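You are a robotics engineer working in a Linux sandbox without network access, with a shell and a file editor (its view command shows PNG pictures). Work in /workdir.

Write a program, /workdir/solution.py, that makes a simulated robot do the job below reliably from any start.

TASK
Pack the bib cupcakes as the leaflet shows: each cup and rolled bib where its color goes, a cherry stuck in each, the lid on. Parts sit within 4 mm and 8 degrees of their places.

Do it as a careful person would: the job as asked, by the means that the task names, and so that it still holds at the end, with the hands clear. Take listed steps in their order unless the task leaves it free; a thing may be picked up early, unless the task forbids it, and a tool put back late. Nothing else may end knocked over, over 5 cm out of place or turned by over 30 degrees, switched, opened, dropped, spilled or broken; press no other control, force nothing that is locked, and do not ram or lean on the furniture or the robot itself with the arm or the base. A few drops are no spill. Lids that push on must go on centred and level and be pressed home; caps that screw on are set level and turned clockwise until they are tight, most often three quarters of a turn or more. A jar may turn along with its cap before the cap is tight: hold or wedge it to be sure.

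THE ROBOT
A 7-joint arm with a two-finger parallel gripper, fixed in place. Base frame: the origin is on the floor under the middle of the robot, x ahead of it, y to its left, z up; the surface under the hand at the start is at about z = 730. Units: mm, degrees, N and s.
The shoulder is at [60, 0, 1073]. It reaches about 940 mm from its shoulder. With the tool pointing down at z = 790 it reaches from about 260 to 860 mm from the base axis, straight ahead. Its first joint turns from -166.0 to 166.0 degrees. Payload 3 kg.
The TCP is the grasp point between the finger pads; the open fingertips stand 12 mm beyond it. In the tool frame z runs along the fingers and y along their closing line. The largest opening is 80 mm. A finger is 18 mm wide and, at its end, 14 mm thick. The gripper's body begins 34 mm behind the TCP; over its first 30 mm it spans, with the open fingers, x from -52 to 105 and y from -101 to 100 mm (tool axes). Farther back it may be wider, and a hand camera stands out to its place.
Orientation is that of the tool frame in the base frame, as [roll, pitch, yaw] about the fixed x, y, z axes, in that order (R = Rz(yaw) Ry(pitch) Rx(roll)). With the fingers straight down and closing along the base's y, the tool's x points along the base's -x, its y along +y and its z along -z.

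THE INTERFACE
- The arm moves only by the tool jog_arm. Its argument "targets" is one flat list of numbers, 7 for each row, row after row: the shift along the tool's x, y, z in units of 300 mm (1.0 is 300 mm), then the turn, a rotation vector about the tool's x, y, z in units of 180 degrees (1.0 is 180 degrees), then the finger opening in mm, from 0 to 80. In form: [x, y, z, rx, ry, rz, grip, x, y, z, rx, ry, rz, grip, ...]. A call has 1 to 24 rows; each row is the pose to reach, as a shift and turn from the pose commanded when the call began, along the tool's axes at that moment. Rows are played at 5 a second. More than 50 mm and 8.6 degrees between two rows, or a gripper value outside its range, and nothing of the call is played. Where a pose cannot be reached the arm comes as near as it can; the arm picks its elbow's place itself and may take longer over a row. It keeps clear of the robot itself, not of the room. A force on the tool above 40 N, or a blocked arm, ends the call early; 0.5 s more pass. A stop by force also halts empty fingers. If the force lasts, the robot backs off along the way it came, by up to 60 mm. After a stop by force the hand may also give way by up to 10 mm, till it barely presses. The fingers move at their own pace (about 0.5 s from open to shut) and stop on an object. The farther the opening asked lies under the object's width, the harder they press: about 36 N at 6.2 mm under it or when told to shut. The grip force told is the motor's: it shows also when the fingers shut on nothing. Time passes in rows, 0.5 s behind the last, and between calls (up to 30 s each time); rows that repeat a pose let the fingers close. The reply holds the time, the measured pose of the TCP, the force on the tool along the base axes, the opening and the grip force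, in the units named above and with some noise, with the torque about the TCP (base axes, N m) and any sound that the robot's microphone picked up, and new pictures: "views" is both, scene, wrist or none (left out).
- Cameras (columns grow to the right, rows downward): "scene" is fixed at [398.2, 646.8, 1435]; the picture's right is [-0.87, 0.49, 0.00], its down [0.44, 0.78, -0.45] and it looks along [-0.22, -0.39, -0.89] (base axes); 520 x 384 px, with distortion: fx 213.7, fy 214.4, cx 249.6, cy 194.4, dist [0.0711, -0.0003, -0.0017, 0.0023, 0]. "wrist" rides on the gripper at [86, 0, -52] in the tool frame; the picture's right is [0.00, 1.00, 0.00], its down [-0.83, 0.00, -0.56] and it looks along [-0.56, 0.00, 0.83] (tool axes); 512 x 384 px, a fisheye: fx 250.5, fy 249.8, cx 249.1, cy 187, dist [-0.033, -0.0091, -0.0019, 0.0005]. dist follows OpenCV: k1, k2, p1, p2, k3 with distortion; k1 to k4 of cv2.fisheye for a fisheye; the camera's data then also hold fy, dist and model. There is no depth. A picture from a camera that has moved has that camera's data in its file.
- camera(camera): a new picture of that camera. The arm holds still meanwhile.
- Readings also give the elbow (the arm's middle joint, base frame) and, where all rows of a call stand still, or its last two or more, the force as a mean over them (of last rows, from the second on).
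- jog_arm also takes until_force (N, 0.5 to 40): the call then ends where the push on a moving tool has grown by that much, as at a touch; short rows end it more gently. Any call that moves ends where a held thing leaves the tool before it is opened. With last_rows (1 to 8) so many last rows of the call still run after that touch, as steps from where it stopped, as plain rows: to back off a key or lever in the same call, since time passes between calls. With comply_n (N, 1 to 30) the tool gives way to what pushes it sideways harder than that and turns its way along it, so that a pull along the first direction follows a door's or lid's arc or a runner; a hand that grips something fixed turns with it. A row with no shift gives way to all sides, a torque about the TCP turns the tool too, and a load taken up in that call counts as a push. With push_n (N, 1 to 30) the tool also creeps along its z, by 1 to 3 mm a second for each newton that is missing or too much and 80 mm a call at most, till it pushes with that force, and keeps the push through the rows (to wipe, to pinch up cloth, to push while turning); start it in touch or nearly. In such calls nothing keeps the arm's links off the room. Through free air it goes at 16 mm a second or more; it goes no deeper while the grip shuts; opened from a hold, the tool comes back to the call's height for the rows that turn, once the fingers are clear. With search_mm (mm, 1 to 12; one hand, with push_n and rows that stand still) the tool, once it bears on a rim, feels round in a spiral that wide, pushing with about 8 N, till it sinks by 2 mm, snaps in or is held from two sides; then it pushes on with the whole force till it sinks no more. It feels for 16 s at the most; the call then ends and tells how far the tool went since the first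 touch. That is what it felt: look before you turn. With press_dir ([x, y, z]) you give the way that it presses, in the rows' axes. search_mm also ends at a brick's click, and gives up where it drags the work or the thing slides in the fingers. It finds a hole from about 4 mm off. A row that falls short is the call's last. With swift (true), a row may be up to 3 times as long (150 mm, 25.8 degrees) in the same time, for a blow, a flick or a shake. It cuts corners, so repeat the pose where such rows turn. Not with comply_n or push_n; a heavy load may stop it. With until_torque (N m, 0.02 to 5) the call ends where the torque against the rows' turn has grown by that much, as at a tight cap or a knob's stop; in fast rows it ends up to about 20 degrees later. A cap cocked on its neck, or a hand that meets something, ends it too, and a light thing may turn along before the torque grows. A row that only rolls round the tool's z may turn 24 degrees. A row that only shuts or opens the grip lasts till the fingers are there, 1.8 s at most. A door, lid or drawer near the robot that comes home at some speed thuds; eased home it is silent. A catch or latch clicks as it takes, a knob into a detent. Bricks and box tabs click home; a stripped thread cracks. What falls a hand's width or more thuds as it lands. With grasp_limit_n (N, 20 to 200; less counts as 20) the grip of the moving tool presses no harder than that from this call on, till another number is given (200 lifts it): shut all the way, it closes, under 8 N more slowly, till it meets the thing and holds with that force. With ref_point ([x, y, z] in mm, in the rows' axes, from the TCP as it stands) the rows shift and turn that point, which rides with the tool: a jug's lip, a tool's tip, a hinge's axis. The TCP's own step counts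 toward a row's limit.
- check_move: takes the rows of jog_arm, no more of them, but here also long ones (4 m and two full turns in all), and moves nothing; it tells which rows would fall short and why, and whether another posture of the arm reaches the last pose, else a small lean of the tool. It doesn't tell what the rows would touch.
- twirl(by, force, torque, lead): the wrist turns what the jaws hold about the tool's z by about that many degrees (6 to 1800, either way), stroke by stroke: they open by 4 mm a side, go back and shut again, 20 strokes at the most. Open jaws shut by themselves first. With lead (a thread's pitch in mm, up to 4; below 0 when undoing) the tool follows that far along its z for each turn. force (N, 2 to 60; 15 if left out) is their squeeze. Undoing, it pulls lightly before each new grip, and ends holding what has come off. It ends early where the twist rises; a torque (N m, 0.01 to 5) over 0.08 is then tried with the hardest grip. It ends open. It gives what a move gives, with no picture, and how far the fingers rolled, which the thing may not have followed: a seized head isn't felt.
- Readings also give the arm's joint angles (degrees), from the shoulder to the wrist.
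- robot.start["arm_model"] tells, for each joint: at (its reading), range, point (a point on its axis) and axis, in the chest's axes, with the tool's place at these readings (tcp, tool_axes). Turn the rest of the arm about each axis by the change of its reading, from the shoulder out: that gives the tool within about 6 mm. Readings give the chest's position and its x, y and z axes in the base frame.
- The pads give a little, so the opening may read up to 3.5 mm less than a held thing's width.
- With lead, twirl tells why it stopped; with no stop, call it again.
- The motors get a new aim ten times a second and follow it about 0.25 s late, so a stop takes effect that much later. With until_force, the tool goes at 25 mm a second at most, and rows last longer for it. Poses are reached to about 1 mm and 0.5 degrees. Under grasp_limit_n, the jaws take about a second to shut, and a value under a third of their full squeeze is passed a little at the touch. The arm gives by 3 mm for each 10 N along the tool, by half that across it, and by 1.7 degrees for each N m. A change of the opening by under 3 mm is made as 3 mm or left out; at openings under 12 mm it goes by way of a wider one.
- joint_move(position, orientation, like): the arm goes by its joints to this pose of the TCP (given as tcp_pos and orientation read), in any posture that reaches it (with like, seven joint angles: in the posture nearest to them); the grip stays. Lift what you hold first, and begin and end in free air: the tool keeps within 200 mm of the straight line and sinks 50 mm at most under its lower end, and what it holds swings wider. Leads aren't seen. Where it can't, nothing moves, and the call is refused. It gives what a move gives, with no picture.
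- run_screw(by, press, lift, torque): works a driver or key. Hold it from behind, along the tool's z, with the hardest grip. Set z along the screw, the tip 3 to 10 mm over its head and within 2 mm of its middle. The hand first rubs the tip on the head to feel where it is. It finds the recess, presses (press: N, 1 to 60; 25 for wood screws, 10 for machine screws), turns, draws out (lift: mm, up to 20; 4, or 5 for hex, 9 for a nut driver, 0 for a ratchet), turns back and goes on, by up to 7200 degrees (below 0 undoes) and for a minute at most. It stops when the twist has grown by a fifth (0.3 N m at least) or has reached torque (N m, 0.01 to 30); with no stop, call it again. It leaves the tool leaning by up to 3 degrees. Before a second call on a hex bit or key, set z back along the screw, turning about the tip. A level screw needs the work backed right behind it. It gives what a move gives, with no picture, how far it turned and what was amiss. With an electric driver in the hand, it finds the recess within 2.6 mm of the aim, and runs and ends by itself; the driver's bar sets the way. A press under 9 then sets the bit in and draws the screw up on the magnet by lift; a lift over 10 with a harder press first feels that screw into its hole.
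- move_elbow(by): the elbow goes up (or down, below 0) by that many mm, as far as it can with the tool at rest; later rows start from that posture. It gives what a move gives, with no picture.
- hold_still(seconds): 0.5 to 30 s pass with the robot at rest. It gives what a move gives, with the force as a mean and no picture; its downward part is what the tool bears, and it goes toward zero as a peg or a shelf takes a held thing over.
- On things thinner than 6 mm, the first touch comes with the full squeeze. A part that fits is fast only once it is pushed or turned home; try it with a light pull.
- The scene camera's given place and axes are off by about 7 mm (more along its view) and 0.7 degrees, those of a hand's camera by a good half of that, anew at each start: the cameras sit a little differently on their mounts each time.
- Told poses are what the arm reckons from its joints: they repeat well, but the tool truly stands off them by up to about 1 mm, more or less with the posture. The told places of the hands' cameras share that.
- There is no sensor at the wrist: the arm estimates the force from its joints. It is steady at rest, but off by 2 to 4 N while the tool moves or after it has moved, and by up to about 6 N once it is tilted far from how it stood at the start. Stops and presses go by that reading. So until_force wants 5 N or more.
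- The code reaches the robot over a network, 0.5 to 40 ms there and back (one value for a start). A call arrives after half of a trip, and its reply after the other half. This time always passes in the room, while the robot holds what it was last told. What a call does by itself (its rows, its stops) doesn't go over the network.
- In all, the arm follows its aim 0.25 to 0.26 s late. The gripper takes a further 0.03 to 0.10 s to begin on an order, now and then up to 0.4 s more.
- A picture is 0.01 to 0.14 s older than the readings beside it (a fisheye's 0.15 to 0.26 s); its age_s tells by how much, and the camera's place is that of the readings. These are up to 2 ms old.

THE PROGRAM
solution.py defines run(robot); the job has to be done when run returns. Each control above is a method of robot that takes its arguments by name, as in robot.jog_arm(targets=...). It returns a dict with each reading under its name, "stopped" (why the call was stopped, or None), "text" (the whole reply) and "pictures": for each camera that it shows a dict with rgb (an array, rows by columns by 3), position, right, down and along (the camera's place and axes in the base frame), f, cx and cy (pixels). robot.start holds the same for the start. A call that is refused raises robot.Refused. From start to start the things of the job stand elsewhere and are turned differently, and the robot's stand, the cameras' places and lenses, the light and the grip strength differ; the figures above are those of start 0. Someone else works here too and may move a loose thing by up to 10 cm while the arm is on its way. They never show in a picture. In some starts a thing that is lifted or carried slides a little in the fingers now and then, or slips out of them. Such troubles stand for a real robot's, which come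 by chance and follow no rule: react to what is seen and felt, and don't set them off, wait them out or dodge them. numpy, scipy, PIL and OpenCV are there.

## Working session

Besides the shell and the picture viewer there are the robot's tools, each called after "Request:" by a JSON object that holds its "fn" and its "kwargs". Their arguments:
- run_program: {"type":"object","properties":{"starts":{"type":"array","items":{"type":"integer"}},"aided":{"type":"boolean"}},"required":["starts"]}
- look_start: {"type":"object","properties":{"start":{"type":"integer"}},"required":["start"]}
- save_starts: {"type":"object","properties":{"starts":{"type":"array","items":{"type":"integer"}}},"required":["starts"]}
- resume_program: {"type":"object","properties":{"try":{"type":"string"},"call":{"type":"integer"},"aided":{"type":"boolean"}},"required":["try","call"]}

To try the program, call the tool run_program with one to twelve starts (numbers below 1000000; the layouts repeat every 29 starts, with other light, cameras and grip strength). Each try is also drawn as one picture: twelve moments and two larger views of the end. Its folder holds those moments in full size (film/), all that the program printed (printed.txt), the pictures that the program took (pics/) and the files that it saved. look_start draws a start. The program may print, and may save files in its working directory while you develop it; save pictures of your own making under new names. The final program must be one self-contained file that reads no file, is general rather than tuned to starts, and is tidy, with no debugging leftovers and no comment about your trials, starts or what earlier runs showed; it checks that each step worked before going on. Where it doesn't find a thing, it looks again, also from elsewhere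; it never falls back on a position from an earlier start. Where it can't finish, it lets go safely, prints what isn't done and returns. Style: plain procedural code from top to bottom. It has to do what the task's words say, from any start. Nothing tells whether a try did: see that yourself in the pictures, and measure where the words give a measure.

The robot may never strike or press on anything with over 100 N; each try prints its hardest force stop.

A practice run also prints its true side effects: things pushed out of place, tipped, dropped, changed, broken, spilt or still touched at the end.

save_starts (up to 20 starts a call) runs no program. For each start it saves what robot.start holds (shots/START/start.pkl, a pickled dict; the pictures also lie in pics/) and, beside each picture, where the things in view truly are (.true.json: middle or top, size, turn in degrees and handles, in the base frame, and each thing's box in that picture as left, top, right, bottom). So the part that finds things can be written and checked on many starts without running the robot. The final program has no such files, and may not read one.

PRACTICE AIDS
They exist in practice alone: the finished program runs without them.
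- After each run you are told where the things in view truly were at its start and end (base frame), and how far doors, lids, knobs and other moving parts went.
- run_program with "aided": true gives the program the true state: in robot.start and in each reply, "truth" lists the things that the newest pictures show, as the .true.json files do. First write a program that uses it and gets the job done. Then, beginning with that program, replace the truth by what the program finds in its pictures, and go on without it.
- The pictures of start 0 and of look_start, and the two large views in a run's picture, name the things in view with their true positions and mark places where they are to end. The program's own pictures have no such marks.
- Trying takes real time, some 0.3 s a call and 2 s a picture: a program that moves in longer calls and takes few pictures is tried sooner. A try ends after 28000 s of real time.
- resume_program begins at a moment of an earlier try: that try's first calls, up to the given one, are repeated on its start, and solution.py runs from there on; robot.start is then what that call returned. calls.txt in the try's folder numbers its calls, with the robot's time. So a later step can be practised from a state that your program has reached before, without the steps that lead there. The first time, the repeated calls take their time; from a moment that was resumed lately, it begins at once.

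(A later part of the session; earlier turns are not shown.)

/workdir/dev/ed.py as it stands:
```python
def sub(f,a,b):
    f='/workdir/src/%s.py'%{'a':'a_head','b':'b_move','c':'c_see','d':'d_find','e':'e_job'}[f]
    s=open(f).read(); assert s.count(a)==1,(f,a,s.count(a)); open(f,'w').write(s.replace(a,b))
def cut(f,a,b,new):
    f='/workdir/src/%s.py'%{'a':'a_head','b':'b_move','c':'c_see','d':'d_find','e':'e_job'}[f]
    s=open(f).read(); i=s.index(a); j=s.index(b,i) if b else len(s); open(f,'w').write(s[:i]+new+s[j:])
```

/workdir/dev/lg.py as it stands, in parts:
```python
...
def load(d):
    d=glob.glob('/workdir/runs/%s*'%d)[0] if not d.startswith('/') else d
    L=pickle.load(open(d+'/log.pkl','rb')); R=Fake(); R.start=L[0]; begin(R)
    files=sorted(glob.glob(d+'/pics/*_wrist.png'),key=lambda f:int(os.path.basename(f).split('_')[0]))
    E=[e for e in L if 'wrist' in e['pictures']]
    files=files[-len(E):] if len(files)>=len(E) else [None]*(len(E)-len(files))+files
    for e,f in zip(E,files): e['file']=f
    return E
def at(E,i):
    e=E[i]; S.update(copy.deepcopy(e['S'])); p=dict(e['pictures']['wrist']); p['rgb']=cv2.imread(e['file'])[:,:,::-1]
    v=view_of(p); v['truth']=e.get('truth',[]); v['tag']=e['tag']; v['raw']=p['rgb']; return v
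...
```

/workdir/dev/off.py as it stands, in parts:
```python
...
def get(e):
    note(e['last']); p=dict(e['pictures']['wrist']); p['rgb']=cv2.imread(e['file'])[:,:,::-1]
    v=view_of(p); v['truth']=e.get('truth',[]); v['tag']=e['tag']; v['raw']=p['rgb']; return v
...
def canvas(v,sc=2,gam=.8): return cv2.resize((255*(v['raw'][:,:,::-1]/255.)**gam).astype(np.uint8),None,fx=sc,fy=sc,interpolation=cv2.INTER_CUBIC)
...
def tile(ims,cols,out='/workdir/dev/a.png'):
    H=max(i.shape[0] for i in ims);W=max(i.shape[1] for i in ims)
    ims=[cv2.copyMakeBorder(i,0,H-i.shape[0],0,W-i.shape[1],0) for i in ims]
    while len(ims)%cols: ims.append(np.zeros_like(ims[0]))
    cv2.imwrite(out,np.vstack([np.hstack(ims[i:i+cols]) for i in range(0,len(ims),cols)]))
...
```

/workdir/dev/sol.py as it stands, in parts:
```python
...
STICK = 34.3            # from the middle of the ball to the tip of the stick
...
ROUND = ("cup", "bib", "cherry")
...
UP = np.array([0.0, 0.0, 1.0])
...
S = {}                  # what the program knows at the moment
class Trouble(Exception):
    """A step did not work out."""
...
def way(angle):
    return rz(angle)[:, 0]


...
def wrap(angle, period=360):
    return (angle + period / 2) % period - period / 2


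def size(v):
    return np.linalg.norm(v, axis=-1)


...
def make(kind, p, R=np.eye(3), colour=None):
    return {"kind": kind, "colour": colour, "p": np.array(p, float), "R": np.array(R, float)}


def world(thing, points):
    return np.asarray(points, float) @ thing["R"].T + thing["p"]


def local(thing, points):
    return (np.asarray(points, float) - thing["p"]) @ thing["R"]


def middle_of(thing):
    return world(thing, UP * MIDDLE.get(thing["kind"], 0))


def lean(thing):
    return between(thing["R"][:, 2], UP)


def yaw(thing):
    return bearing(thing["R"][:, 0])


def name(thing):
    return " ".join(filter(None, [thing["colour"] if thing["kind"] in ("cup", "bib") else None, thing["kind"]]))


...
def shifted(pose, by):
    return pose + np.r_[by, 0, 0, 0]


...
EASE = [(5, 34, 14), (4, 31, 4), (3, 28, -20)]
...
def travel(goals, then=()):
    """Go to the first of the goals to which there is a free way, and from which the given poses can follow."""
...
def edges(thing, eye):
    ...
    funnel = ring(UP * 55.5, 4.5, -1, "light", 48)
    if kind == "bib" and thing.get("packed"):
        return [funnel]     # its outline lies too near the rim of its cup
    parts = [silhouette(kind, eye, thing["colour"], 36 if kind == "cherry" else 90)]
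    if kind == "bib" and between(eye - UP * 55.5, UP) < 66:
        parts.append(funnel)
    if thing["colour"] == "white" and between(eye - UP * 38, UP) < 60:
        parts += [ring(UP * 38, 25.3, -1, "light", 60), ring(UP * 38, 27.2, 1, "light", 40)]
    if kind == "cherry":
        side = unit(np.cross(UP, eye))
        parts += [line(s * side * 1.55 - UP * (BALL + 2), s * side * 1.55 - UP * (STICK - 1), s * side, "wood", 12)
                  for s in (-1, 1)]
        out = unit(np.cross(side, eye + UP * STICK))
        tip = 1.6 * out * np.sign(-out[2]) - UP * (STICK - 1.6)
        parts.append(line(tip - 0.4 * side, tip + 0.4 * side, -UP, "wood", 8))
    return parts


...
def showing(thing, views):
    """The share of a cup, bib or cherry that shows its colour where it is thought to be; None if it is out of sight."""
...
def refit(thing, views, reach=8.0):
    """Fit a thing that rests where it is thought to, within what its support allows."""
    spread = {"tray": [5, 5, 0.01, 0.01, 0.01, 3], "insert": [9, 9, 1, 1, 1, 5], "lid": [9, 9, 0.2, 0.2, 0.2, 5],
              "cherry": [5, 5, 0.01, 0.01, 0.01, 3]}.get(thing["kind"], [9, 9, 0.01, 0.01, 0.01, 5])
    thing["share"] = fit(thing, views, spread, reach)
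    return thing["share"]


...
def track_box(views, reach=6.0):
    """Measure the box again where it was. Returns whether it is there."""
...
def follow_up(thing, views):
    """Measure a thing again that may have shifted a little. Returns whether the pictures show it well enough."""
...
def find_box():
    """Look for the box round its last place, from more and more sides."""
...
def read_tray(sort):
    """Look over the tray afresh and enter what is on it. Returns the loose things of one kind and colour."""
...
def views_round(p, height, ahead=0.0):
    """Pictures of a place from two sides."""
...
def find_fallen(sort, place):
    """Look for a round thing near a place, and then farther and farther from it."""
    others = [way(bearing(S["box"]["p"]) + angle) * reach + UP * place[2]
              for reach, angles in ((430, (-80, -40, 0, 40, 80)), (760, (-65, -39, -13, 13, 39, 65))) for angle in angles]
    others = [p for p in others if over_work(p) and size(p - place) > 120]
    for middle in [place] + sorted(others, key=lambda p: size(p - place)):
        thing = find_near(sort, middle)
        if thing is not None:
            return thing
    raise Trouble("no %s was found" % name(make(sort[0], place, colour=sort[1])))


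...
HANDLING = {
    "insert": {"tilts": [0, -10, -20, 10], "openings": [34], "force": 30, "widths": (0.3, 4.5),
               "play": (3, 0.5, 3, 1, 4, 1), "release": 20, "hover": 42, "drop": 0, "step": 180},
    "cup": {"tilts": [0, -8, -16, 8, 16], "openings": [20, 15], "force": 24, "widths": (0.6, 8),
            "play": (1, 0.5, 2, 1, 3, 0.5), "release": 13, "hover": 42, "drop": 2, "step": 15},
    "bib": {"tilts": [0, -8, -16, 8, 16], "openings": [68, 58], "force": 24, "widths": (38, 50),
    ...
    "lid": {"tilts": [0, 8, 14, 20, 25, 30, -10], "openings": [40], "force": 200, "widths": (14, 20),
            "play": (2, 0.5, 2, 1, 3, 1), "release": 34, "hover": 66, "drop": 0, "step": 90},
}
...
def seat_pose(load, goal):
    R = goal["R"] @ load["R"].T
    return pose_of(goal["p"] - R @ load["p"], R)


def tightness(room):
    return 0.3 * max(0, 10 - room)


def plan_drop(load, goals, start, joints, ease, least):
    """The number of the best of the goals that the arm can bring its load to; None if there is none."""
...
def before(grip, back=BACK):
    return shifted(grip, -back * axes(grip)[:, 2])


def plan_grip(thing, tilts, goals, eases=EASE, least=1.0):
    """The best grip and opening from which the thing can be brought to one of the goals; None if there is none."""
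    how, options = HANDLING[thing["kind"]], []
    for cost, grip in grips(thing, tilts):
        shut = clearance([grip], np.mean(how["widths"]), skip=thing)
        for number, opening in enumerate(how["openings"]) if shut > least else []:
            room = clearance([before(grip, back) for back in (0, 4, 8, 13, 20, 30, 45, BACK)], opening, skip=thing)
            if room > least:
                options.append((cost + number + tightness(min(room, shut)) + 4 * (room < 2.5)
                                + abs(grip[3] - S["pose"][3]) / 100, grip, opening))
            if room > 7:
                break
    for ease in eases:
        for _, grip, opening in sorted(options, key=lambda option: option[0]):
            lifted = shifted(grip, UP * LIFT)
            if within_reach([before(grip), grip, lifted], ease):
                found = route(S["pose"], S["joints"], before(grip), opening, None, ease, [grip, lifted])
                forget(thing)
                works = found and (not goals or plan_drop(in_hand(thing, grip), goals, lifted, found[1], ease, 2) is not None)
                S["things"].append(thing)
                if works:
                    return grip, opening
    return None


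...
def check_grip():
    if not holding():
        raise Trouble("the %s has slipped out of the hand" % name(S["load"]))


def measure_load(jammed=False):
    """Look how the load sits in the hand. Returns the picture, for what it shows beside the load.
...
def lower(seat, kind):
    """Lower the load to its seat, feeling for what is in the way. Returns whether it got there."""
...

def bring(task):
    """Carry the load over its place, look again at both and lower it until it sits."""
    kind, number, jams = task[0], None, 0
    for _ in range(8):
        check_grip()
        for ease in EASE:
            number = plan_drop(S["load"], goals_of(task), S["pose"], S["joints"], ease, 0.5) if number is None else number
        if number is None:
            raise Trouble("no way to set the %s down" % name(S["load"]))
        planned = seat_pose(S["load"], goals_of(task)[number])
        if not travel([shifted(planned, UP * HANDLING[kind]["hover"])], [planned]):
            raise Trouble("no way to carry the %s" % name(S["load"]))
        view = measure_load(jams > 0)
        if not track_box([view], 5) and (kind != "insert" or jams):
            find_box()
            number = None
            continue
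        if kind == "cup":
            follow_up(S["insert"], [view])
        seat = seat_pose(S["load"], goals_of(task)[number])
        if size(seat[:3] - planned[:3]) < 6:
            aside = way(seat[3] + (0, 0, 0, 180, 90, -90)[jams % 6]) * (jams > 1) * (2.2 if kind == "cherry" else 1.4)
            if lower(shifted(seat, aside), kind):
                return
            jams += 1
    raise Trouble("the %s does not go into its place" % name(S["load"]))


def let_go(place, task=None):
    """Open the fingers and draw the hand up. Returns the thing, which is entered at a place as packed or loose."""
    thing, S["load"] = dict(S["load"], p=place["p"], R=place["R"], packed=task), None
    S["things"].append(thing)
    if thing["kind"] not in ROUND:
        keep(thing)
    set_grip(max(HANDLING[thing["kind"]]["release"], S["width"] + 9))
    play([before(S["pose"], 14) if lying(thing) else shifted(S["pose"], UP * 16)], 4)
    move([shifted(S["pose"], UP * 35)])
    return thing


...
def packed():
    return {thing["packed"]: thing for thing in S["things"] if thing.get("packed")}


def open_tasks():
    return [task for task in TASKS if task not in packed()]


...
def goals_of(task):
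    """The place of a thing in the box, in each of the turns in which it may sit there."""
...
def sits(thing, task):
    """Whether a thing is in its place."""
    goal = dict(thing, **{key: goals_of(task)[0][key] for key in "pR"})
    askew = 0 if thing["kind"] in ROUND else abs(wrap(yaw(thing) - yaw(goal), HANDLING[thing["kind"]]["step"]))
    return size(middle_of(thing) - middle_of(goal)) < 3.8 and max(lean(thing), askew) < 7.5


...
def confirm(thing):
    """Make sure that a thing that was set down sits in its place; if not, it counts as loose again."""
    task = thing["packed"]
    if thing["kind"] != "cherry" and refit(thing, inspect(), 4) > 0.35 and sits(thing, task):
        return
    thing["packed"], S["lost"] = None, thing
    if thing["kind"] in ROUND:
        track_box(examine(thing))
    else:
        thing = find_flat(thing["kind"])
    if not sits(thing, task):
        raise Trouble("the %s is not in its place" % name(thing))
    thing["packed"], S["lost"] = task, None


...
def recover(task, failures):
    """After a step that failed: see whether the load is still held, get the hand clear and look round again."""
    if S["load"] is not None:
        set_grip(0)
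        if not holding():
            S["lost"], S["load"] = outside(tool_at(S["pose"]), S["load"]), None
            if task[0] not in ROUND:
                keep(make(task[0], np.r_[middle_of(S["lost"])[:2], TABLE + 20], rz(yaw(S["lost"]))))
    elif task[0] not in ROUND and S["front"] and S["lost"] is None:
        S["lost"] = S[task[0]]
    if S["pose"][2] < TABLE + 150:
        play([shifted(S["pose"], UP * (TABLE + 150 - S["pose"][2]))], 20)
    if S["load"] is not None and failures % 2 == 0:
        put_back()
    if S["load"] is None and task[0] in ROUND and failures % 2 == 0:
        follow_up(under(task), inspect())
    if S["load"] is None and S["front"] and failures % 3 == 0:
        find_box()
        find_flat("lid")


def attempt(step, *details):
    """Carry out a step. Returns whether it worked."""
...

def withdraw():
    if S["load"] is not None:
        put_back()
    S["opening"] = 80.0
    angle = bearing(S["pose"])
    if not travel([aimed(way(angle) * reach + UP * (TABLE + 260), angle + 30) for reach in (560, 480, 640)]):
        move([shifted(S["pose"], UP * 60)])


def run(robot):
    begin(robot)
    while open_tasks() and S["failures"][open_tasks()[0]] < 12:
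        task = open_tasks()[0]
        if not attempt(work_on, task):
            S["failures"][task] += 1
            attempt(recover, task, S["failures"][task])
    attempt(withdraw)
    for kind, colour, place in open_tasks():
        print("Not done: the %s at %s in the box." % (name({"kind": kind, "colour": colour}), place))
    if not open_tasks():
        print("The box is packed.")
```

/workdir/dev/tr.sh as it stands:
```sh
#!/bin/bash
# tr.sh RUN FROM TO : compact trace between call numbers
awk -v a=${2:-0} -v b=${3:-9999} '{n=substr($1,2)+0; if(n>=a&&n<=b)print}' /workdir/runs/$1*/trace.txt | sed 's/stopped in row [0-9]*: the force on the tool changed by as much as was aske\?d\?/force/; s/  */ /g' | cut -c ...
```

```bash
cd /workdir; cp -r src dev/src_ctx7; cat dev/lg.py dev/ed.py dev/mk.sh dev/ev.sh dev/hook.py dev/q28.py; ls runs | tail -15
```

```text
# load a traced run: E=load(dir); v=at(E,picture number) restores S as it was and gives the view
from off import *
import copy
def load(d):
    d=glob.glob('/workdir/runs/%s*'%d)[0] if not d.startswith('/') else d
    L=pickle.load(open(d+'/log.pkl','rb')); R=Fake(); R.start=L[0]; begin(R)
    files=sorted(glob.glob(d+'/pics/*_wrist.png'),key=lambda f:int(os.path.basename(f).split('_')[0]))
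    E=[e for e in L if 'wrist' in e['pictures']]
    files=files[-len(E):] if len(files)>=len(E) else [None]*(len(E)-len(files))+files
    for e,f in zip(E,files): e['file']=f
    return E
def at(E,i):
    e=E[i]; S.update(copy.deepcopy(e['S'])); p=dict(e['pictures']['wrist']); p['rgb']=cv2.imread(e['file'])[:,:,::-1]
    v=view_of(p); v['truth']=e.get('truth',[]); v['tag']=e['tag']; v['raw']=p['rgb']; return v
if __name__=='__main__':
    # lg.py run cols scale overlay pics...
    E=load(sys.argv[1]); sc=float(sys.argv[3]); ims=[]
    for i in map(int,sys.argv[5:]):
        v=at(E,i); im=canvas(v,sc)
        if int(sys.argv[4]) and 'white' in S:
            for t in S['things']+([outside(v['tool'],S['load'])] if S['load'] else []):
                if t['kind']!='leaflet' and size(t['p']-v['p'])<330: show(im,v,t,sc,int(sc>1.5))
        im=im[::-1,::-1].copy(); cv2.putText(im,'%d %s'%(i,v['tag'].split('/')[-1]),(3,14),0,.5,(0,255,255),1); ims.append(im)
    tile(ims,int(sys.argv[2]))
def sub(f,a,b):
    f='/workdir/src/%s.py'%{'a':'a_head','b':'b_move','c':'c_see','d':'d_find','e':'e_job'}[f]
    s=open(f).read(); assert s.count(a)==1,(f,a,s.count(a)); open(f,'w').write(s.replace(a,b))
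def cut(f,a,b,new):
    f='/workdir/src/%s.py'%{'a':'a_head','b':'b_move','c':'c_see','d':'d_find','e':'e_job'}[f]
    s=open(f).read(); i=s.index(a); j=s.index(b,i) if b else len(s); open(f,'w').write(s[:i]+new+s[j:])
#!/bin/bash
# mk.sh [clean | resume RUN CALL]: build solution.py from src (with the dev hook unless "clean")
cd /workdir; if [ "$1" = clean ]; then cat src/*.py > solution.py; else cat src/*.py dev/hook.py > solution.py; fi
if [ "$1" = resume ]; then python - "$2" "$3" <<'P'
import sys,pickle,base64,zlib
L=pickle.load(open('/workdir/runs/%s/log.pkl'%sys.argv[1],'rb')); old=L[int(sys.argv[2])]['S']
start={k:L[0][k] for k in ('arm_model','chest position','orientation','joint angles','tcp_pos','gripper_width','grasp_force')}
s=open('solution.py').read().replace('RESUME = None','RESUME = %r'%base64.b64encode(zlib.compress(pickle.dumps((old,start)))).decode()); open('solution.py','w').write(s)
P
fi
python -m pyflakes solution.py 2>/dev/null | head; python -c "import ast;ast.parse(open('/workdir/solution.py').read())"; wc -l solution.py
#!/bin/bash
# ev.sh RUN FROM TO: the notable events of a trace
./tr.sh $1 ${2:-0} ${3:-9999} ${4:-140} | grep -v 'fit box\|find_flat\|: elbow\|calibrate\|confirm: fit\|bring: fit\|STOP force\|survey'


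# ---------------- dev: recording and tracing
import pickle, time, copy, traceback
np.set_printoptions(suppress=True, precision=1, linewidth=170)
KIND={'cupcake box':'box','card insert':'insert','clear lid':'lid','baking cup':'cup','rolled bib':'bib','felt cherry pick':'cherry','bib tray':'tray'}
class Rec:
    def __init__(s, robot):
        s.r = robot; s.start = robot.start; s.Refused = robot.Refused; s.log = []; s.n = 0; s.pic = 0; s.stack = []; s.shares = []
        s.truth = robot.start.get('truth', []); s.add('start', {}, robot.start); s.out = open('trace.txt', 'w')
    def add(s, call, kw, rep):
        e = {k: v for k, v in rep.items() if k not in ('pictures', 'text')}
        e['n'] = s.n; e['call'] = call; e['tag'] = '/'.join(s.stack); e['kw'] = {k: v for k, v in kw.items() if k != 'targets'}
        e['row'] = kw.get('targets', [])[-7:]
        e['text'] = [l for l in rep['text'].split('\n') if l.split(':')[0] not in rep]
        e['pictures'] = {c: {k: v for k, v in p.items() if k != 'rgb'} for c, p in (rep.get('pictures') or {}).items()}
        if e['pictures'] and 'truth' in rep: s.truth = rep['truth']
        if e['pictures'] and s.n: s.pic += 1
        if s.n: e['S'] = copy.deepcopy({k: v for k, v in S.items() if k not in ('robot', 'arm')})
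        s.log.append(e)
        if s.n and rep.get('stopped'): say('STOP', rep['stopped'][:70], np.array(rep['tcp_pos']), 'F', np.array(rep['wrist_force']), 'w', rep['gripper_width'])
        if call == 'joint_move': say('elbow', np.array(rep['joint angles']).round(), 't', rep['time_s'], 'moved', np.array(rep['tcp_pos']) - S['pose'][:3])
        for k in rep:
            if 'sound' in k: say('SOUND', rep[k])
    def __getattr__(s, call):
        def f(**kw):
            rep = getattr(s.r, call)(**kw); s.n += 1; s.add(call, kw, rep); return rep
        return f
def say(*a):
    R = S['robot']; print('c%d p%d %s:' % (R.n, R.pic, '/'.join(R.stack[-2:])), *a, file=R.out, flush=True)
def versus(t):
    mid = world(t, UP * {'box':18,'insert':24,'lid':48,'cup':19,'bib':28,'tray':9,'cherry':-12.7}.get(t['kind'], 0))
    T = [x for x in S['robot'].truth if KIND.get(x['name']) == t['kind']]
    if not T: return 'at %s lean %.0f' % (t['p'], lean(t))
    x = min(T, key=lambda x: size(mid - x['centre'])); out = 'err %s' % (mid - x['centre'])
    if t['kind'] in ('box', 'insert', 'lid', 'tray'): out += ' yaw %.1f' % wrap(yaw(t) - x['yaw'], 90)
    if t['kind'] == 'cherry' and x['tilt'] > 45: out += ' dir %.0f' % wrap(bearing(-t['R'][:, 2]) - x['yaw'] - 90)
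    return out + ' lean %.1f/%d' % (lean(t), x['tilt'])
def trace(fname):
    f = globals()[fname]
    def g(*a, **k):
        R = S['robot']; R.stack.append(fname); t0 = time.process_time()
        try: r = f(*a, **k)
        except Trouble as e:
            if not getattr(e, 'said', 0): say('TROUBLE', e); e.said = 1
            raise
        finally: R.stack.pop()
        if fname == 'take': say('took', name(S['load']), 'pose', S['pose'].round(), 'w', S['width'], 'j', S['joints'].round())
        if fname == 'lower': say('seated' if r else 'JAM', 'pose', S['pose'], 'dz %.1f' % (S['pose'][2] - a[0][2]), 'j', S['joints'].round())
        if fname in ('examine', 'find_flat'): t = a[0] if fname == 'examine' else r; say(fname, name(t), t['p'], versus(t), {k: round(float(t[k]), 2) for k in ('score', 'share', 'mark') if k in t})
        if fname == "spots_near": say("spots", a[1], [(t["p"].round().tolist(), round(float(t["score"]), 2)) for t in r])
        if fname == 'lifts_tray': say('lifts', r)
        if fname == 'sweep': say('swept to', r['p'])
        if fname == 'measure_load': say('load', S['load']['p'], S['load']['R'][:, 2].round(2).tolist(), 'w', S['width'], versus(outside(tool_at(S['pose']), S['load'])), R.shares[0], max(R.shares), len(R.shares)); R.shares = []
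        if fname == 'measure_stick': say('stick', versus(a[0]))
        if fname == 'calibrate': say('lens', S['lens'].round(2).tolist(), [(t['kind'], round(float(t.get('score', 0)), 2)) for t in S['things']])
        if fname == 'plan_grip' and (r is None or time.process_time() - t0 > 3): say('plan', r, '%.1fs' % (time.process_time() - t0))
        if fname == 'read_tray': say('tray', [(name(t) + '*' * int(lying(t)), round(float(t.get('share', t.get('score', 0))), 2)) for t in S['things'] if t['kind'] in ROUND and 'score' in t and not t.get('packed')])
        return r
    globals()[fname] = g
for _n in '''survey calibrate find_front find_box inspect read_tray take check_near plan_grip bring measure_load let_go confirm measure_stick lay_out
  lifts_tray find_near spots_near lower examine find_flat find_fallen sweep put_back recover withdraw'''.split():
    if _n in globals(): trace(_n)
_fit = fit
def fit(t, *a, **k):
    q = _fit(t, *a, **k)
    if not {'read_tray', 'measure_load', 'examine', 'measure_stick'} & set(S['robot'].stack): say('fit', name(t), '%.2f' % q, versus(t))
    if 'measure_load' in S['robot'].stack: S['robot'].shares.append(round(float(q), 2))
    return q
_run = run
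RESUME = None
if RESUME:
    import base64, zlib
    _begin = begin
    def begin(robot):
        old, arm_model = pickle.loads(zlib.decompress(base64.b64decode(RESUME)))
        robot.start = dict(arm_model, **robot.start); start = robot.start
        robot.start = dict(start, **arm_model); _begin(robot); S.update(old)
        for kind in ('box', 'tray', 'insert', 'lid', 'leaflet'): S[kind] = next((t for t in S['things'] if t['kind'] == kind), S[kind])
        if 'orientation' in start: note(start)
def run(robot):
    R = Rec(robot); S['robot'] = R
    try: _run(R)
    except Exception: say(traceback.format_exc()); raise
    finally: pickle.dump(R.log, open('log.pkl', 'wb'))
from lg import *
E=load('034_start230'); at(E,84)
L=pickle.load(open('/workdir/runs/034_start230/log.pkl','rb')); S.update(copy.deepcopy(L[303]['S']))
c=[t for t in S['things'] if t['kind']=='cherry' and not t.get('packed')][0]
print(S['arm']['range'].tolist())
for h in (26,45):
  for r in (930,940,950,965):
    print(h,r,[next((t for t in range(0,70,2) if within_reach([before(g,b),g,shifted(g,UP*l)],e)),None) if 1 else 0 for e in () for b,l in ()] or [next((t for t in range(0,70,2) for g in [aimed(way(26)*r+UP*750,h,t)] if within_reach([before(g,b),g,shifted(g,UP*l)],e)),None) for e in (EASE[0],EASE[2]) for b,l in ((62,85),(30,30))])
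out=[]
for h,tilt,aside,rise in itertools.product(range(15,76,6),range(24,60,6),(-4,0,3,6),(1.6,3.5,5.5)):
    low = TIPS*np.cos(np.radians(tilt))+9*abs(np.sin(np.radians(tilt)))
    g=aimed(c['p']+UP*(low+rise-BALL)+way(h)*aside,h,tilt); l=local(tool_at(g),c['p'])
    r=clearance([before(g,b) for b in (0,4,8,13,20,30)],23,skip=c)
    if r>0.3 and abs(l[0])<7.5 and l[2]<10.5: out.append((round(r,1),h,tilt,aside,rise,l.round(1).tolist()))
for o in sorted(out,reverse=True)[:25]: print(o)
033_start217
033_start218
033_start219
034_start220
034_start221
034_start222
034_start223
034_start224
034_start225
034_start226
034_start227
034_start228
034_start229
034_start230
034_start231
```

```bash
cd /workdir/dev; cat > q30.py <<'E'
from lg import *
ims=[]
for r in ['034_start220','034_start221','034_start222','034_start224','034_start225','034_start226','034_start227','034_start228','034_start229','034_start231']:
    E=load(r)
    idx=[i for i,e in enumerate(E) if 'S' in e and e['S']['load'] is not None and e['S']['load']['kind']=='lid']
    last=len(E)-1
    out=[]
    for i in idx[:2]+[last]:
        v=at(E,i)
        sh=[(round(float(showing(t,[v]) or -1),2)) for t in S['things'] if t.get('packed') and t['kind']=='bib']
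        ch=[(round(float(showing(t,[v]) or -1),2)) for t in S['things'] if t.get('packed') and t['kind']=='cherry']
        b=dict(S['box']); q=refit(b,[v],5)
        print(r,i,v['tag'].split('/')[-2:],'bib',sh,'ch',ch,'box %.2f'%q,(b['p']-S['box']['p']).round(1))
    if r[-3:] in('220','227','229'):
        for i in (idx[0],last):
            v=at(E,i); ims.append(canvas(v,1)[::-1,::-1].copy())
tile(ims,2)
E
python q30.py
```

```text
034_start220 95 ['bring', 'measure_load'] bib [0.1, 0.02, 0.82, 0.0] ch [0.02, 0.01, 0.01, 0.06] box 0.44 [ 1.1 -0.1 -0. ]
034_start220 96 ['confirm', 'inspect'] bib [0.0, 0.01, 0.89, 0.0] ch [0.01, 0.01, 0.02, 0.04] box 0.49 [-0.7 -0.3 -0. ]
034_start221 88 ['bring', 'measure_load'] bib [0.15, 0.08, 0.95, 0.01] ch [0.09, 0.03, 0.08, 0.09] box 0.73 [-0.   0.1  0. ]
034_start221 89 ['confirm', 'inspect'] bib [0.22, 0.01, 0.96, 0.0] ch [0.06, 0.4, 0.05, 0.19] box 0.58 [-0.6 -1.5  0. ]
034_start222 86 ['bring', 'measure_load'] bib [0.06, 0.01, 0.39, 0.0] ch [0.02, 0.01, 0.02, 0.03] box 0.58 [-0.4  0.2  0. ]
034_start222 87 ['confirm', 'inspect'] bib [0.0, 0.02, 0.13, 0.0] ch [0.38, 0.01, 0.15, 0.03] box 0.40 [-0.9 -0.7  0. ]
034_start224 102 ['bring', 'measure_load'] bib [0.1, 0.21, 0.83, 0.01] ch [0.03, 0.03, 0.01, 0.05] box 0.59 [-1.1  2.4  0. ]
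034_start224 103 ['bring', 'measure_load'] bib [0.09, 0.15, 0.87, 0.0] ch [0.02, 0.03, 0.01, 0.04] box 0.52 [-0.6  1.5  0. ]
034_start224 251 ['recover', 'find_flat'] bib [-1.0, -1.0, -1.0, -1.0] ch [-1.0, -1.0, -1.0] box 0.92 [-0.3  1.2 -0. ]
034_start225 102 ['bring', 'measure_load'] bib [0.29, 0.26, 0.53, 0.0] ch [0.07, 0.11, 0.0, 0.0] box 0.65 [-0.6 -0.5 -0. ]
034_start225 103 ['confirm', 'inspect'] bib [0.0, 0.0, 0.93, 0.01] ch [0.03, 0.13, 0.03, 0.06] box 0.42 [-0.5 -0.   0. ]
034_start226 97 ['bring', 'measure_load'] bib [0.03, 0.07, 0.83, 0.0] ch [0.01, 0.02, 0.02, 0.03] box 0.39 [-1.1 -0.1 -0. ]
034_start226 98 ['bring', 'find_box'] bib [0.2, 0.26, 0.97, 0.0] ch [0.12, 0.03, 0.08, 0.15] box 0.49 [-0.8 -0.8 -0. ]
034_start226 102 ['confirm', 'inspect'] bib [0.0, 0.07, 0.23, 0.0] ch [0.02, 0.02, 0.02, 0.03] box 0.38 [ 0.5  0.9 -0. ]
034_start227 85 ['bring', 'measure_load'] bib [0.1, 0.02, 0.66, 0.0] ch [0.0, 0.0, 0.07, 0.0] box 0.60 [-0.8 -0.5  0. ]
034_start227 86 ['bring', 'measure_load'] bib [0.1, 0.02, 0.67, 0.0] ch [0.0, 0.01, 0.07, 0.01] box 0.63 [0.2 0.1 0. ]
034_start227 87 ['confirm', 'inspect'] bib [0.0, 0.36, 0.14, 0.0] ch [0.0, 0.05, 0.01, 0.02] box 0.62 [0.2 0.8 0. ]
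034_start228 126 ['bring', 'measure_load'] bib [0.18, 0.77, 0.94, 0.0] ch [0.02, 0.05, 0.04, 0.04] box 0.71 [-1.9 -0.6 -0. ]
034_start228 127 ['confirm', 'inspect'] bib [0.01, 0.77, 0.13, 0.0] ch [0.12, 0.04, 0.02, 0.03] box 0.53 [ 0.1  0.3 -0. ]
034_start229 85 ['bring', 'measure_load'] bib [0.07, 0.02, 0.78, 0.01] ch [0.01, 0.02, 0.06, 0.07] box 0.61 [ 0.1 -0.4 -0. ]
034_start229 86 ['confirm', 'inspect'] bib [0.15, 0.67, 0.0, 0.0] ch [0.03, 0.06, 0.02, 0.0] box 0.52 [ 1.5 -0.7 -0. ]
034_start231 93 ['bring', 'measure_load'] bib [0.21, 0.61, 0.73, 0.0] ch [0.04, 0.03, 0.04, 0.05] box 0.59 [-0.4  0.2  0. ]
034_start231 94 ['confirm', 'inspect'] bib [0.0, 0.0, 0.97, 0.0] ch [0.03, 0.08, 0.06, 0.02] box 0.54 [ 0.   0.1 -0. ]
```

View /workdir/dev/a.png

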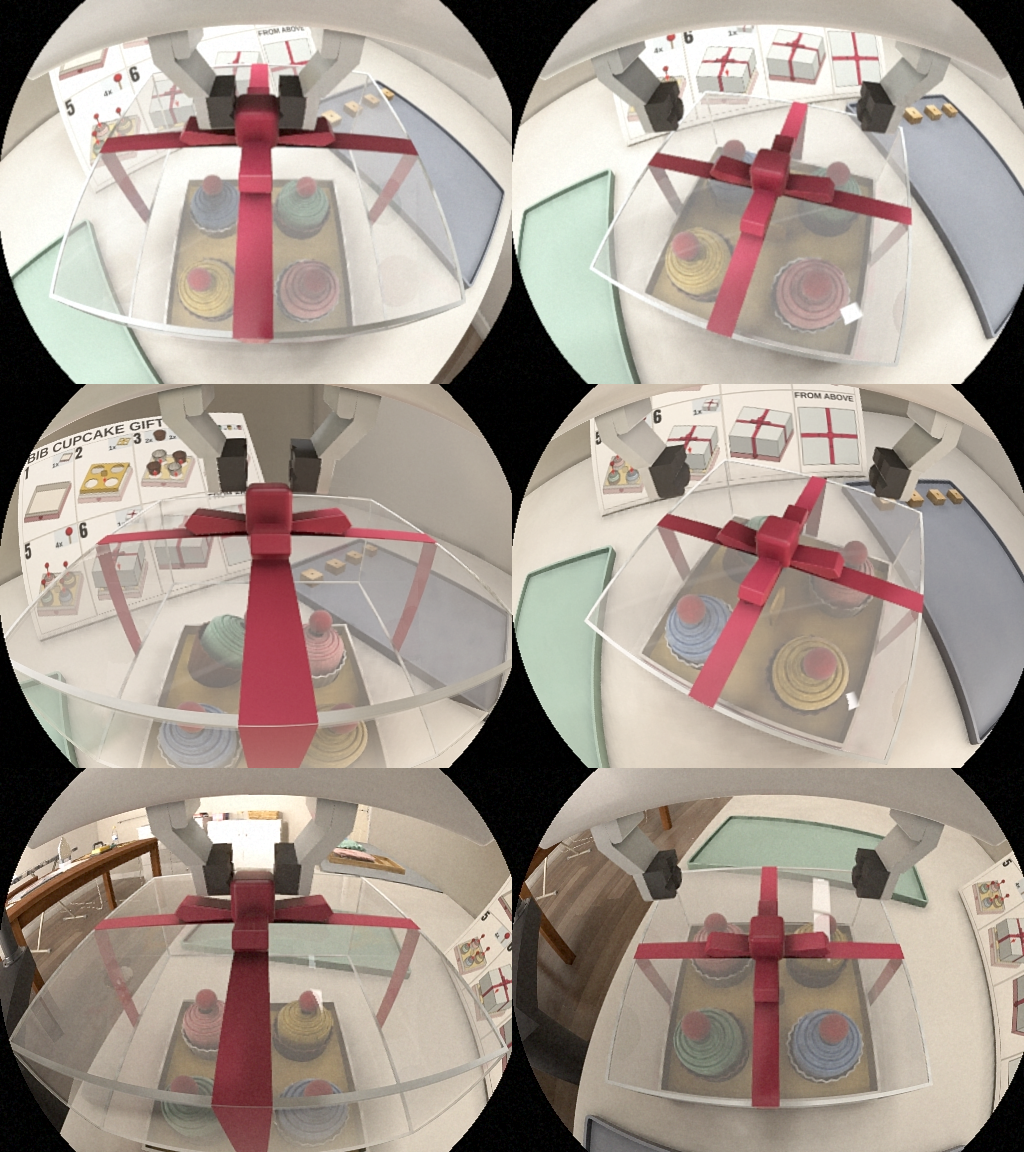

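```bash
cd /workdir/dev; cat > q31.py <<'E'
from lg import *
import glob
rng=np.random.default_rng(0)
for d in sorted(glob.glob('/workdir/runs/03[234]_start*')):
    r=os.path.basename(d)
    try: E=load(r)
    except Exception as e: print(r,e); continue
    idx=[i for i,e in enumerate(E) if 'S' in e and e['S']['load'] is not None and e['S']['load']['kind']=='lid']
    if not idx: continue
    last=len(E)-1
    for i in idx[:1]+[last]:
        v=at(E,i)
        C=[t for t in S['things'] if t.get('packed') and t['kind']=='cherry']
        f=lambda t,d=0: showing(dict(t,colour='rosy',p=t['p']+d),[v])
        ch=[f(t) for t in C]
        fp=[]
        for k in range(200):
            dd=way(rng.uniform(0,360))*rng.uniform(20,100)
            x=[f(t,dd) for t in C]; x=[a for a in x if a is not None]
            fp.append(min(x)>0.4 if x else True)
        print(r,i,v['tag'].split('/')[-1],[None if c is None else round(float(c),2) for c in ch],'false %.2f'%np.mean(fp))
E
python q31.py
```

```text
032_start176 118 measure_load [0.99, 0.99, 0.99, 0.99] false 0.01
032_start176 119 inspect [0.99, 0.99, 0.99, 0.99] false 0.03
032_start182 88 measure_load [0.98, 0.99, 0.99, 0.99] false 0.01
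032_start182 89 inspect [0.98, 0.99, 0.98, 0.99] false 0.01
032_start184 112 measure_load [0.99, 0.99, 0.99, 0.99] false 0.00
032_start184 113 inspect [0.99, 0.99, 0.99, 0.99] false 0.04
032_start206 85 measure_load [0.99, 0.99, 0.99, 0.99] false 0.01
032_start206 86 inspect [0.99, 0.98, 0.99, 0.99] false 0.02
033_start214 83 measure_load [0.99, 0.99, 0.99, 0.98] false 0.01
033_start214 84 inspect [0.99, 0.99, 0.99, 0.96] false 0.01
033_start215 111 measure_load [0.99, 0.34, 0.99, 0.14] false 0.00
033_start215 113 inspect [0.99, 0.99, 0.99, 0.99] false 0.01
033_start216 89 measure_load [0.99, 0.99, 0.99, 0.99] false 0.01
033_start216 90 inspect [0.99, 0.99, 0.99, 0.99] false 0.04
033_start217 100 measure_load [0.99, 0.99, 0.99, 0.99] false 0.01
033_start217 101 inspect [0.99, 0.99, 0.99, 0.99] false 0.03
033_start218 85 measure_load [0.99, 0.96, 0.96, 0.99] false 0.01
033_start218 86 inspect [0.98, 0.96, 0.99, 0.99] false 0.01
033_start219 90 measure_load [0.99, 0.04, 0.99, 0.3] false 0.00
033_start219 91 inspect [0.99, 0.99, 0.98, 0.99] false 0.00
034_start220 95 measure_load [0.99, 0.98, 0.97, 0.99] false 0.03
034_start220 96 inspect [0.98, 0.98, 0.99, 0.99] false 0.01
034_start221 88 measure_load [0.99, 0.99, 0.99, 0.99] false 0.02
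034_start221 89 inspect [0.99, 0.98, 0.99, 0.99] false 0.02
034_start222 86 measure_load [0.98, 0.98, 0.92, 0.99] false 0.04
034_start222 87 inspect [0.99, 0.97, 0.75, 0.99] false 0.02
034_start224 102 measure_load [0.99, 0.99, 0.98, 0.99] false 0.00
034_start224 251 find_flat [None, None, None] false 0.64
034_start225 102 measure_load [0.99, 0.99, 0.2, 0.05] false 0.01
034_start225 103 inspect [0.99, 0.98, 0.99, 0.99] false 0.01
034_start226 97 measure_load [0.96, 0.99, 0.99, 0.99] false 0.01
034_start226 102 inspect [0.73, 0.99, 0.99, 0.99] false 0.01
034_start227 85 measure_load [0.0, 0.01, 0.99, 0.13] false 0.00
034_start227 87 inspect [0.11, 0.99, 0.99, 0.99] false 0.00
034_start228 126 measure_load [0.99, 0.99, 0.99, 0.99] false 0.01
034_start228 127 inspect [0.97, 0.99, 0.98, 0.99] false 0.03
034_start229 85 measure_load [0.76, 0.62, 0.99, 0.99] false 0.01
034_start229 86 inspect [0.99, 0.99, 0.99, 0.17] false 0.04
034_start231 93 measure_load [0.99, 0.99, 0.97, 0.97] false 0.01
034_start231 94 inspect [0.99, 0.99, 0.99, 0.99] false 0.03
```

```bash
cd /workdir/dev; cat > p1.py <<'E'
from ed import *
sub('e','"release": 34, "hover": 66,','"release": 34, "hover": 82,')
sub('e','''                options.append((cost + number + tightness(min(room, shut)) + 4 * (room < 2.5)
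                                + abs(grip[3] - S["pose"][3]) / 100, grip, opening))''',
'''                away = size(before(grip)[:3] - S["pose"][:3]) + abs(grip - S["pose"])[3:].max()
                options.append((cost + number + tightness(min(room, shut)) + 4 * (room < 2.5)
                                + abs(grip[3] - S["pose"][3]) / 100 + min(away, 20) / 5, grip, opening))''')
cut('e','def bring(task):','def let_go(','''def check_box(kind, view):
    """Measure the box again past the load. Returns whether it is where it was."""
    if kind != "lid":
        return track_box([view], 5)
    box = dict(S["box"])        # what shows through the lid is too vague to go by
    if refit(box, [view], 5) < 0.3 or size(box["p"] - S["box"]["p"]) > 5:
        raise Trouble("the box is not where it was")
    return True


def bring(task):
    """Carry the load over its place, look again at both and lower it until it sits."""
    kind, number, jams = task[0], None, 0
    for _ in range(5 if kind == "lid" else 8):
        check_grip()
        for ease in EASE:
            number = plan_drop(S["load"], goals_of(task), S["pose"], S["joints"], ease, 0.5) if number is None else number
        if number is None:
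            raise Trouble("no way to set the %s down" % name(S["load"]))
        planned = seat_pose(S["load"], goals_of(task)[number])
        if not travel([shifted(planned, UP * HANDLING[kind]["hover"])], [planned]):
            raise Trouble("no way to carry the %s" % name(S["load"]))
        view = measure_load(jams > 0)
        if not check_box(kind, view) and (kind != "insert" or jams):
            find_box()
            number = None
            continue
        if kind == "cup":
            follow_up(S["insert"], [view])
        seat = seat_pose(S["load"], goals_of(task)[number])
        if size(seat[:3] - planned[:3]) < 6:
            aside = way(seat[3] + (0, 0, 0, 180, 90, -90)[jams % 6]) * (jams > 1) * (2.2 if kind == "cherry" else 1.4)
            if lower(shifted(seat, aside), kind):
                return
            jams += 1
    raise Trouble("the %s does not go into its place" % name(S["load"]))


''')
sub('e','''    askew = 0 if thing["kind"] in ROUND else abs(wrap(yaw(thing) - yaw(goal), HANDLING[thing["kind"]]["step"]))
    return size(middle_of(thing) - middle_of(goal)) < 3.8 and max(lean(thing), askew) < 7.5
''','''    off = middle_of(thing) - middle_of(goal)
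    if thing["kind"] in ("cup", "cherry"):      # beside its hole, it would stand high or lean
        return size(off[:2]) < 5.7 and -5.5 < off[2] < 3.4 and lean(thing) < 9
    askew = 0 if thing["kind"] == "bib" else abs(wrap(yaw(thing) - yaw(goal), HANDLING[thing["kind"]]["step"]))
    return size(off) < 3.8 and max(lean(thing), askew) < 7.5
''')
sub('e','''        if thing is not None:
            return thing
    found = read_tray(sort)''','''        if thing is not None:
            S["lost"] = thing
            return thing
    found = read_tray(sort)''')
sub('e','''        if kind == "cherry":
            measure_load()''','''        if kind in ("cherry", "lid"):
            measure_load()''')
sub('e','''    if S["load"] is not None and failures % 2 == 0:''','''    if S["load"] is not None and (failures % 2 == 0 or task[0] == "lid"):''')
sub('d','''    raise Trouble("no %s was found" % name(make(sort[0], place, colour=sort[1])))''','''    S["lost"] = None
    raise Trouble("no %s was found" % name(make(sort[0], place, colour=sort[1])))''')
sub('e','''def withdraw():''','''def last_look():
    """See whether the cherries are still in their places under the lid, whose haze makes them pink."""
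    views = views_round(S["box"]["p"] + UP * 60, 110, 0.1)
    for task, thing in packed().items():
        seen = [showing(dict(thing, colour="rosy"), [view]) for view in views] if task[0] == "cherry" else []
        if max((share for share in seen if share is not None), default=1) < 0.6:
            thing["packed"] = None


def withdraw():''')
sub('e','''    attempt(withdraw)
''','''    if not open_tasks():
        attempt(last_look)
    attempt(withdraw)
''')
E
python p1.py; ./ev.sh 034_start230 280 420 170 | head -60; python lg.py 034_start230 2 1 1 0 2 80 81 82 84
```

```text
c281 p75 : took cherry pose [594. 298. 837. 48. -39. -0.] w 16.7 j [ 38. 53. -9. 71. -4. 94. -16.]
c282 p76 : load [-5.2 0. 6.8] [-0.63, 0.0, -0.78] w 16.7 at [594.4 298.2 828.7] lean 78 0.96 0.96 1
c284 p77 bring: load [-5.2 0.2 6.2] [-0.63, 0.01, -0.78] w 16.7 at [536.5 516.1 842.8] lean 1 0.98 0.98 1
c286 p77 bring: seated pose [539. 509.5 808.2 102.6 38.9 0.8] dz 3.0 j [ 9. 52. 39. 103. 22. 20. -91.]
c293 p79 confirm: examine cherry [534.9 515.8 802.3] at [534.9 515.8 802.3] lean 0 {'score': 0.9, 'share': 1.0, 'mark': 0.23}
c297 p81 : tray [('cherry*', 0.49)]
c302 p83 : stick at [845.2 411.6 743.8] lean 78
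c302 p83 : plan None 0.1s
c302 p83 : plan None 0.3s
c302 p83 sweep: TROUBLE the cherry cannot be freed
c308 p85 : tray [('cherry*', 0.55)]
c313 p87 : stick at [844.9 411.8 743.8] lean 78
c313 p87 : plan None 0.1s
c313 p87 : plan None 0.3s
c313 p87 sweep: TROUBLE the cherry cannot be freed
c316 p88 recover: fit yellow bib 1.00 at [475.1 462.4 737. ] lean 0
c321 p90 : tray [('cherry*', 0.35)]
c326 p92 : stick at [845.2 411.5 743.8] lean 78
c326 p92 : plan None 0.1s
c326 p92 : plan None 0.3s
c326 p92 sweep: TROUBLE the cherry cannot be freed
c340 p98 : tray [('cherry*', 0.38)]
c344 p100 find_fallen/find_near: spots [695.9 342.6 735. ] []
c349 p102 find_fallen/find_near: spots [751.9 110.4 735. ] []
c354 p104 find_fallen/find_near: spots [426.5 55. 735. ] []
c360 p106 find_fallen/find_near: spots [291.3 316.3 735. ] []
c364 p108 find_fallen/find_near: spots [376. 660.5 735. ] [([344.0, 898.0, 741.0], 0.53)]
c364 p108 find_near/examine: TROUBLE no way to look at the cherry
c368 p110 find_fallen/find_near: spots [ 19.9 429.5 735. ] []
c368 p110 find_fallen: TROUBLE no cherry was found
c370 p111 recover: fit yellow bib 1.00 at [474.8 462.6 737. ] lean 0
c375 p113 : tray [('cherry*', 0.45)]
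c379 p115 find_fallen/find_near: spots [696. 342.3 735. ] []
c383 p117 find_fallen/find_near: spots [751.9 110.9 735. ] []
c388 p119 find_fallen/find_near: spots [426.4 55.3 735. ] []
c394 p121 find_fallen/find_near: spots [291.1 316.5 735. ] []
c398 p123 find_fallen/find_near: spots [375.5 660.7 735. ] [([344.0, 899.0, 741.0], 0.52)]
c398 p123 find_near/examine: TROUBLE no way to look at the cherry
c402 p125 find_fallen/find_near: spots [ 19.6 429.6 735. ] []
c402 p125 find_fallen: TROUBLE no cherry was found
c407 p127 : tray [('cherry*', 0.44)]
c411 p129 find_fallen/find_near: spots [696. 341.9 735. ] []
c415 p131 find_fallen/find_near: spots [751.9 110.9 735. ] []
c420 p133 find_fallen/find_near: spots [426.4 55.3 735. ] []Traceback (most recent call last):
  File "/workdir/dev/lg.py", line 19, in <module>
    v=at(E,i); im=canvas(v,sc)
  File "/workdir/dev/lg.py", line 13, in at
    e=E[i]; S.update(copy.deepcopy(e['S'])); p=dict(e['pictures']['wrist']); p['rgb']=cv2.imread(e['file'])[:,:,::-1]
                                   ~^^^^^
KeyError: 'S'
```

View /workdir/dev/a.png

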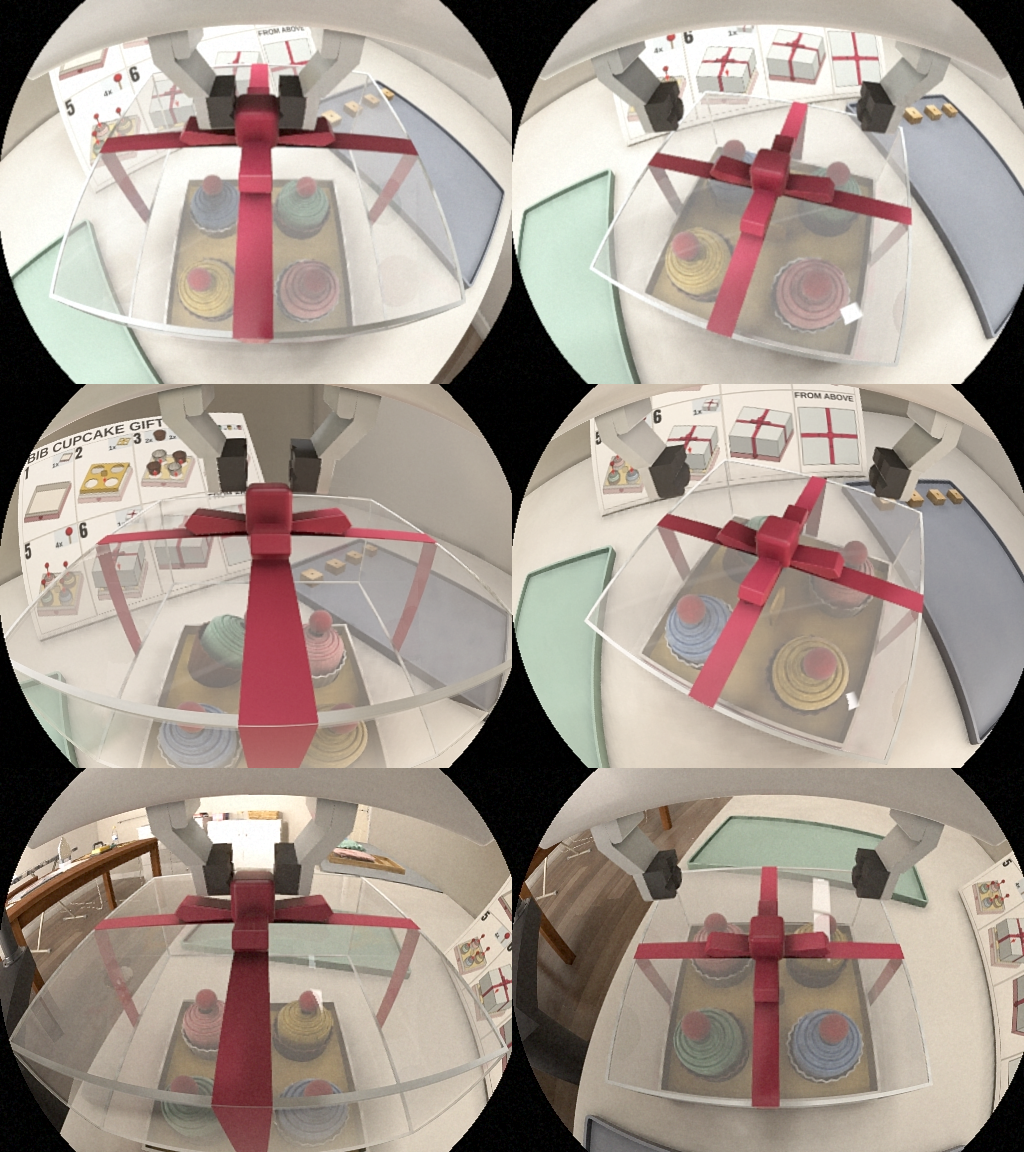

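```bash
cd /workdir/dev; python lg.py 034_start230 2 1 1 1 2 80 81 82 83; python - <<'E'
import pickle,numpy as np
from lg import *
L=pickle.load(open('/workdir/runs/034_start230/log.pkl','rb'))
for t in L[303]['S']['things']: print(name(t),t['p'].round(),round(yaw(t)),round(lean(t)),t.get('packed'))
T=L[303]['S']['tray']
for t in L[303]['S']['things']:
    if t['kind']=='cherry': print(local(T,t['p']).round(),local(T,world(t,-UP*STICK)).round())
E
ls /workdir/shots | head -50
```

```text
box [479. 520. 730.] -137 0 None
lid [377. 784. 735.] 48 0 None
leaflet [603. 717. 730.] -40 58 None
insert [480. 520. 734.] -137 0 ('insert', None, (0, 0))
brown cup [482. 578. 734.] 28 0 ('cup', 'brown', (-40.5, -40.5))
white cup [422. 522. 734.] -17 0 ('cup', 'white', (40.5, -40.5))
white cup [537. 515. 734.] 28 0 ('cup', 'white', (-40.5, 40.5))
brown cup [477. 463. 734.] 28 0 ('cup', 'brown', (40.5, 40.5))
green bib [482. 577. 737.] 28 0 ('bib', 'green', (-40.5, -40.5))
blue bib [422. 523. 737.] 28 0 ('bib', 'blue', (40.5, -40.5))
pink bib [537. 517. 737.] 28 0 ('bib', 'pink', (-40.5, 40.5))
yellow bib [476. 462. 737.] 28 0 ('bib', 'yellow', (40.5, 40.5))
cherry [484. 577. 803.] 0 0 ('cherry', 'red', (-40.5, -40.5))
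cherry [420. 522. 804.] 0 0 ('cherry', 'red', (40.5, -40.5))
cherry [535. 516. 802.] 0 0 ('cherry', 'red', (-40.5, 40.5))
tray [696. 342. 730.] -45 0 None
cherry [845. 412. 744.] 31 78 None
[-316.   17.   73.] [-316.   17.   38.]
[-322.  -68.   74.] [-322.  -68.   40.]
[-236.    9.   72.] [-236.    9.   38.]
[ 57. 154.  14.] [ 49. 122.   7.]
0
1
10
11
12
13
14
15
16
17
18
19
2
20
21
22
23
24
25
26
27
28
3
4
5
6
7
8
9
```

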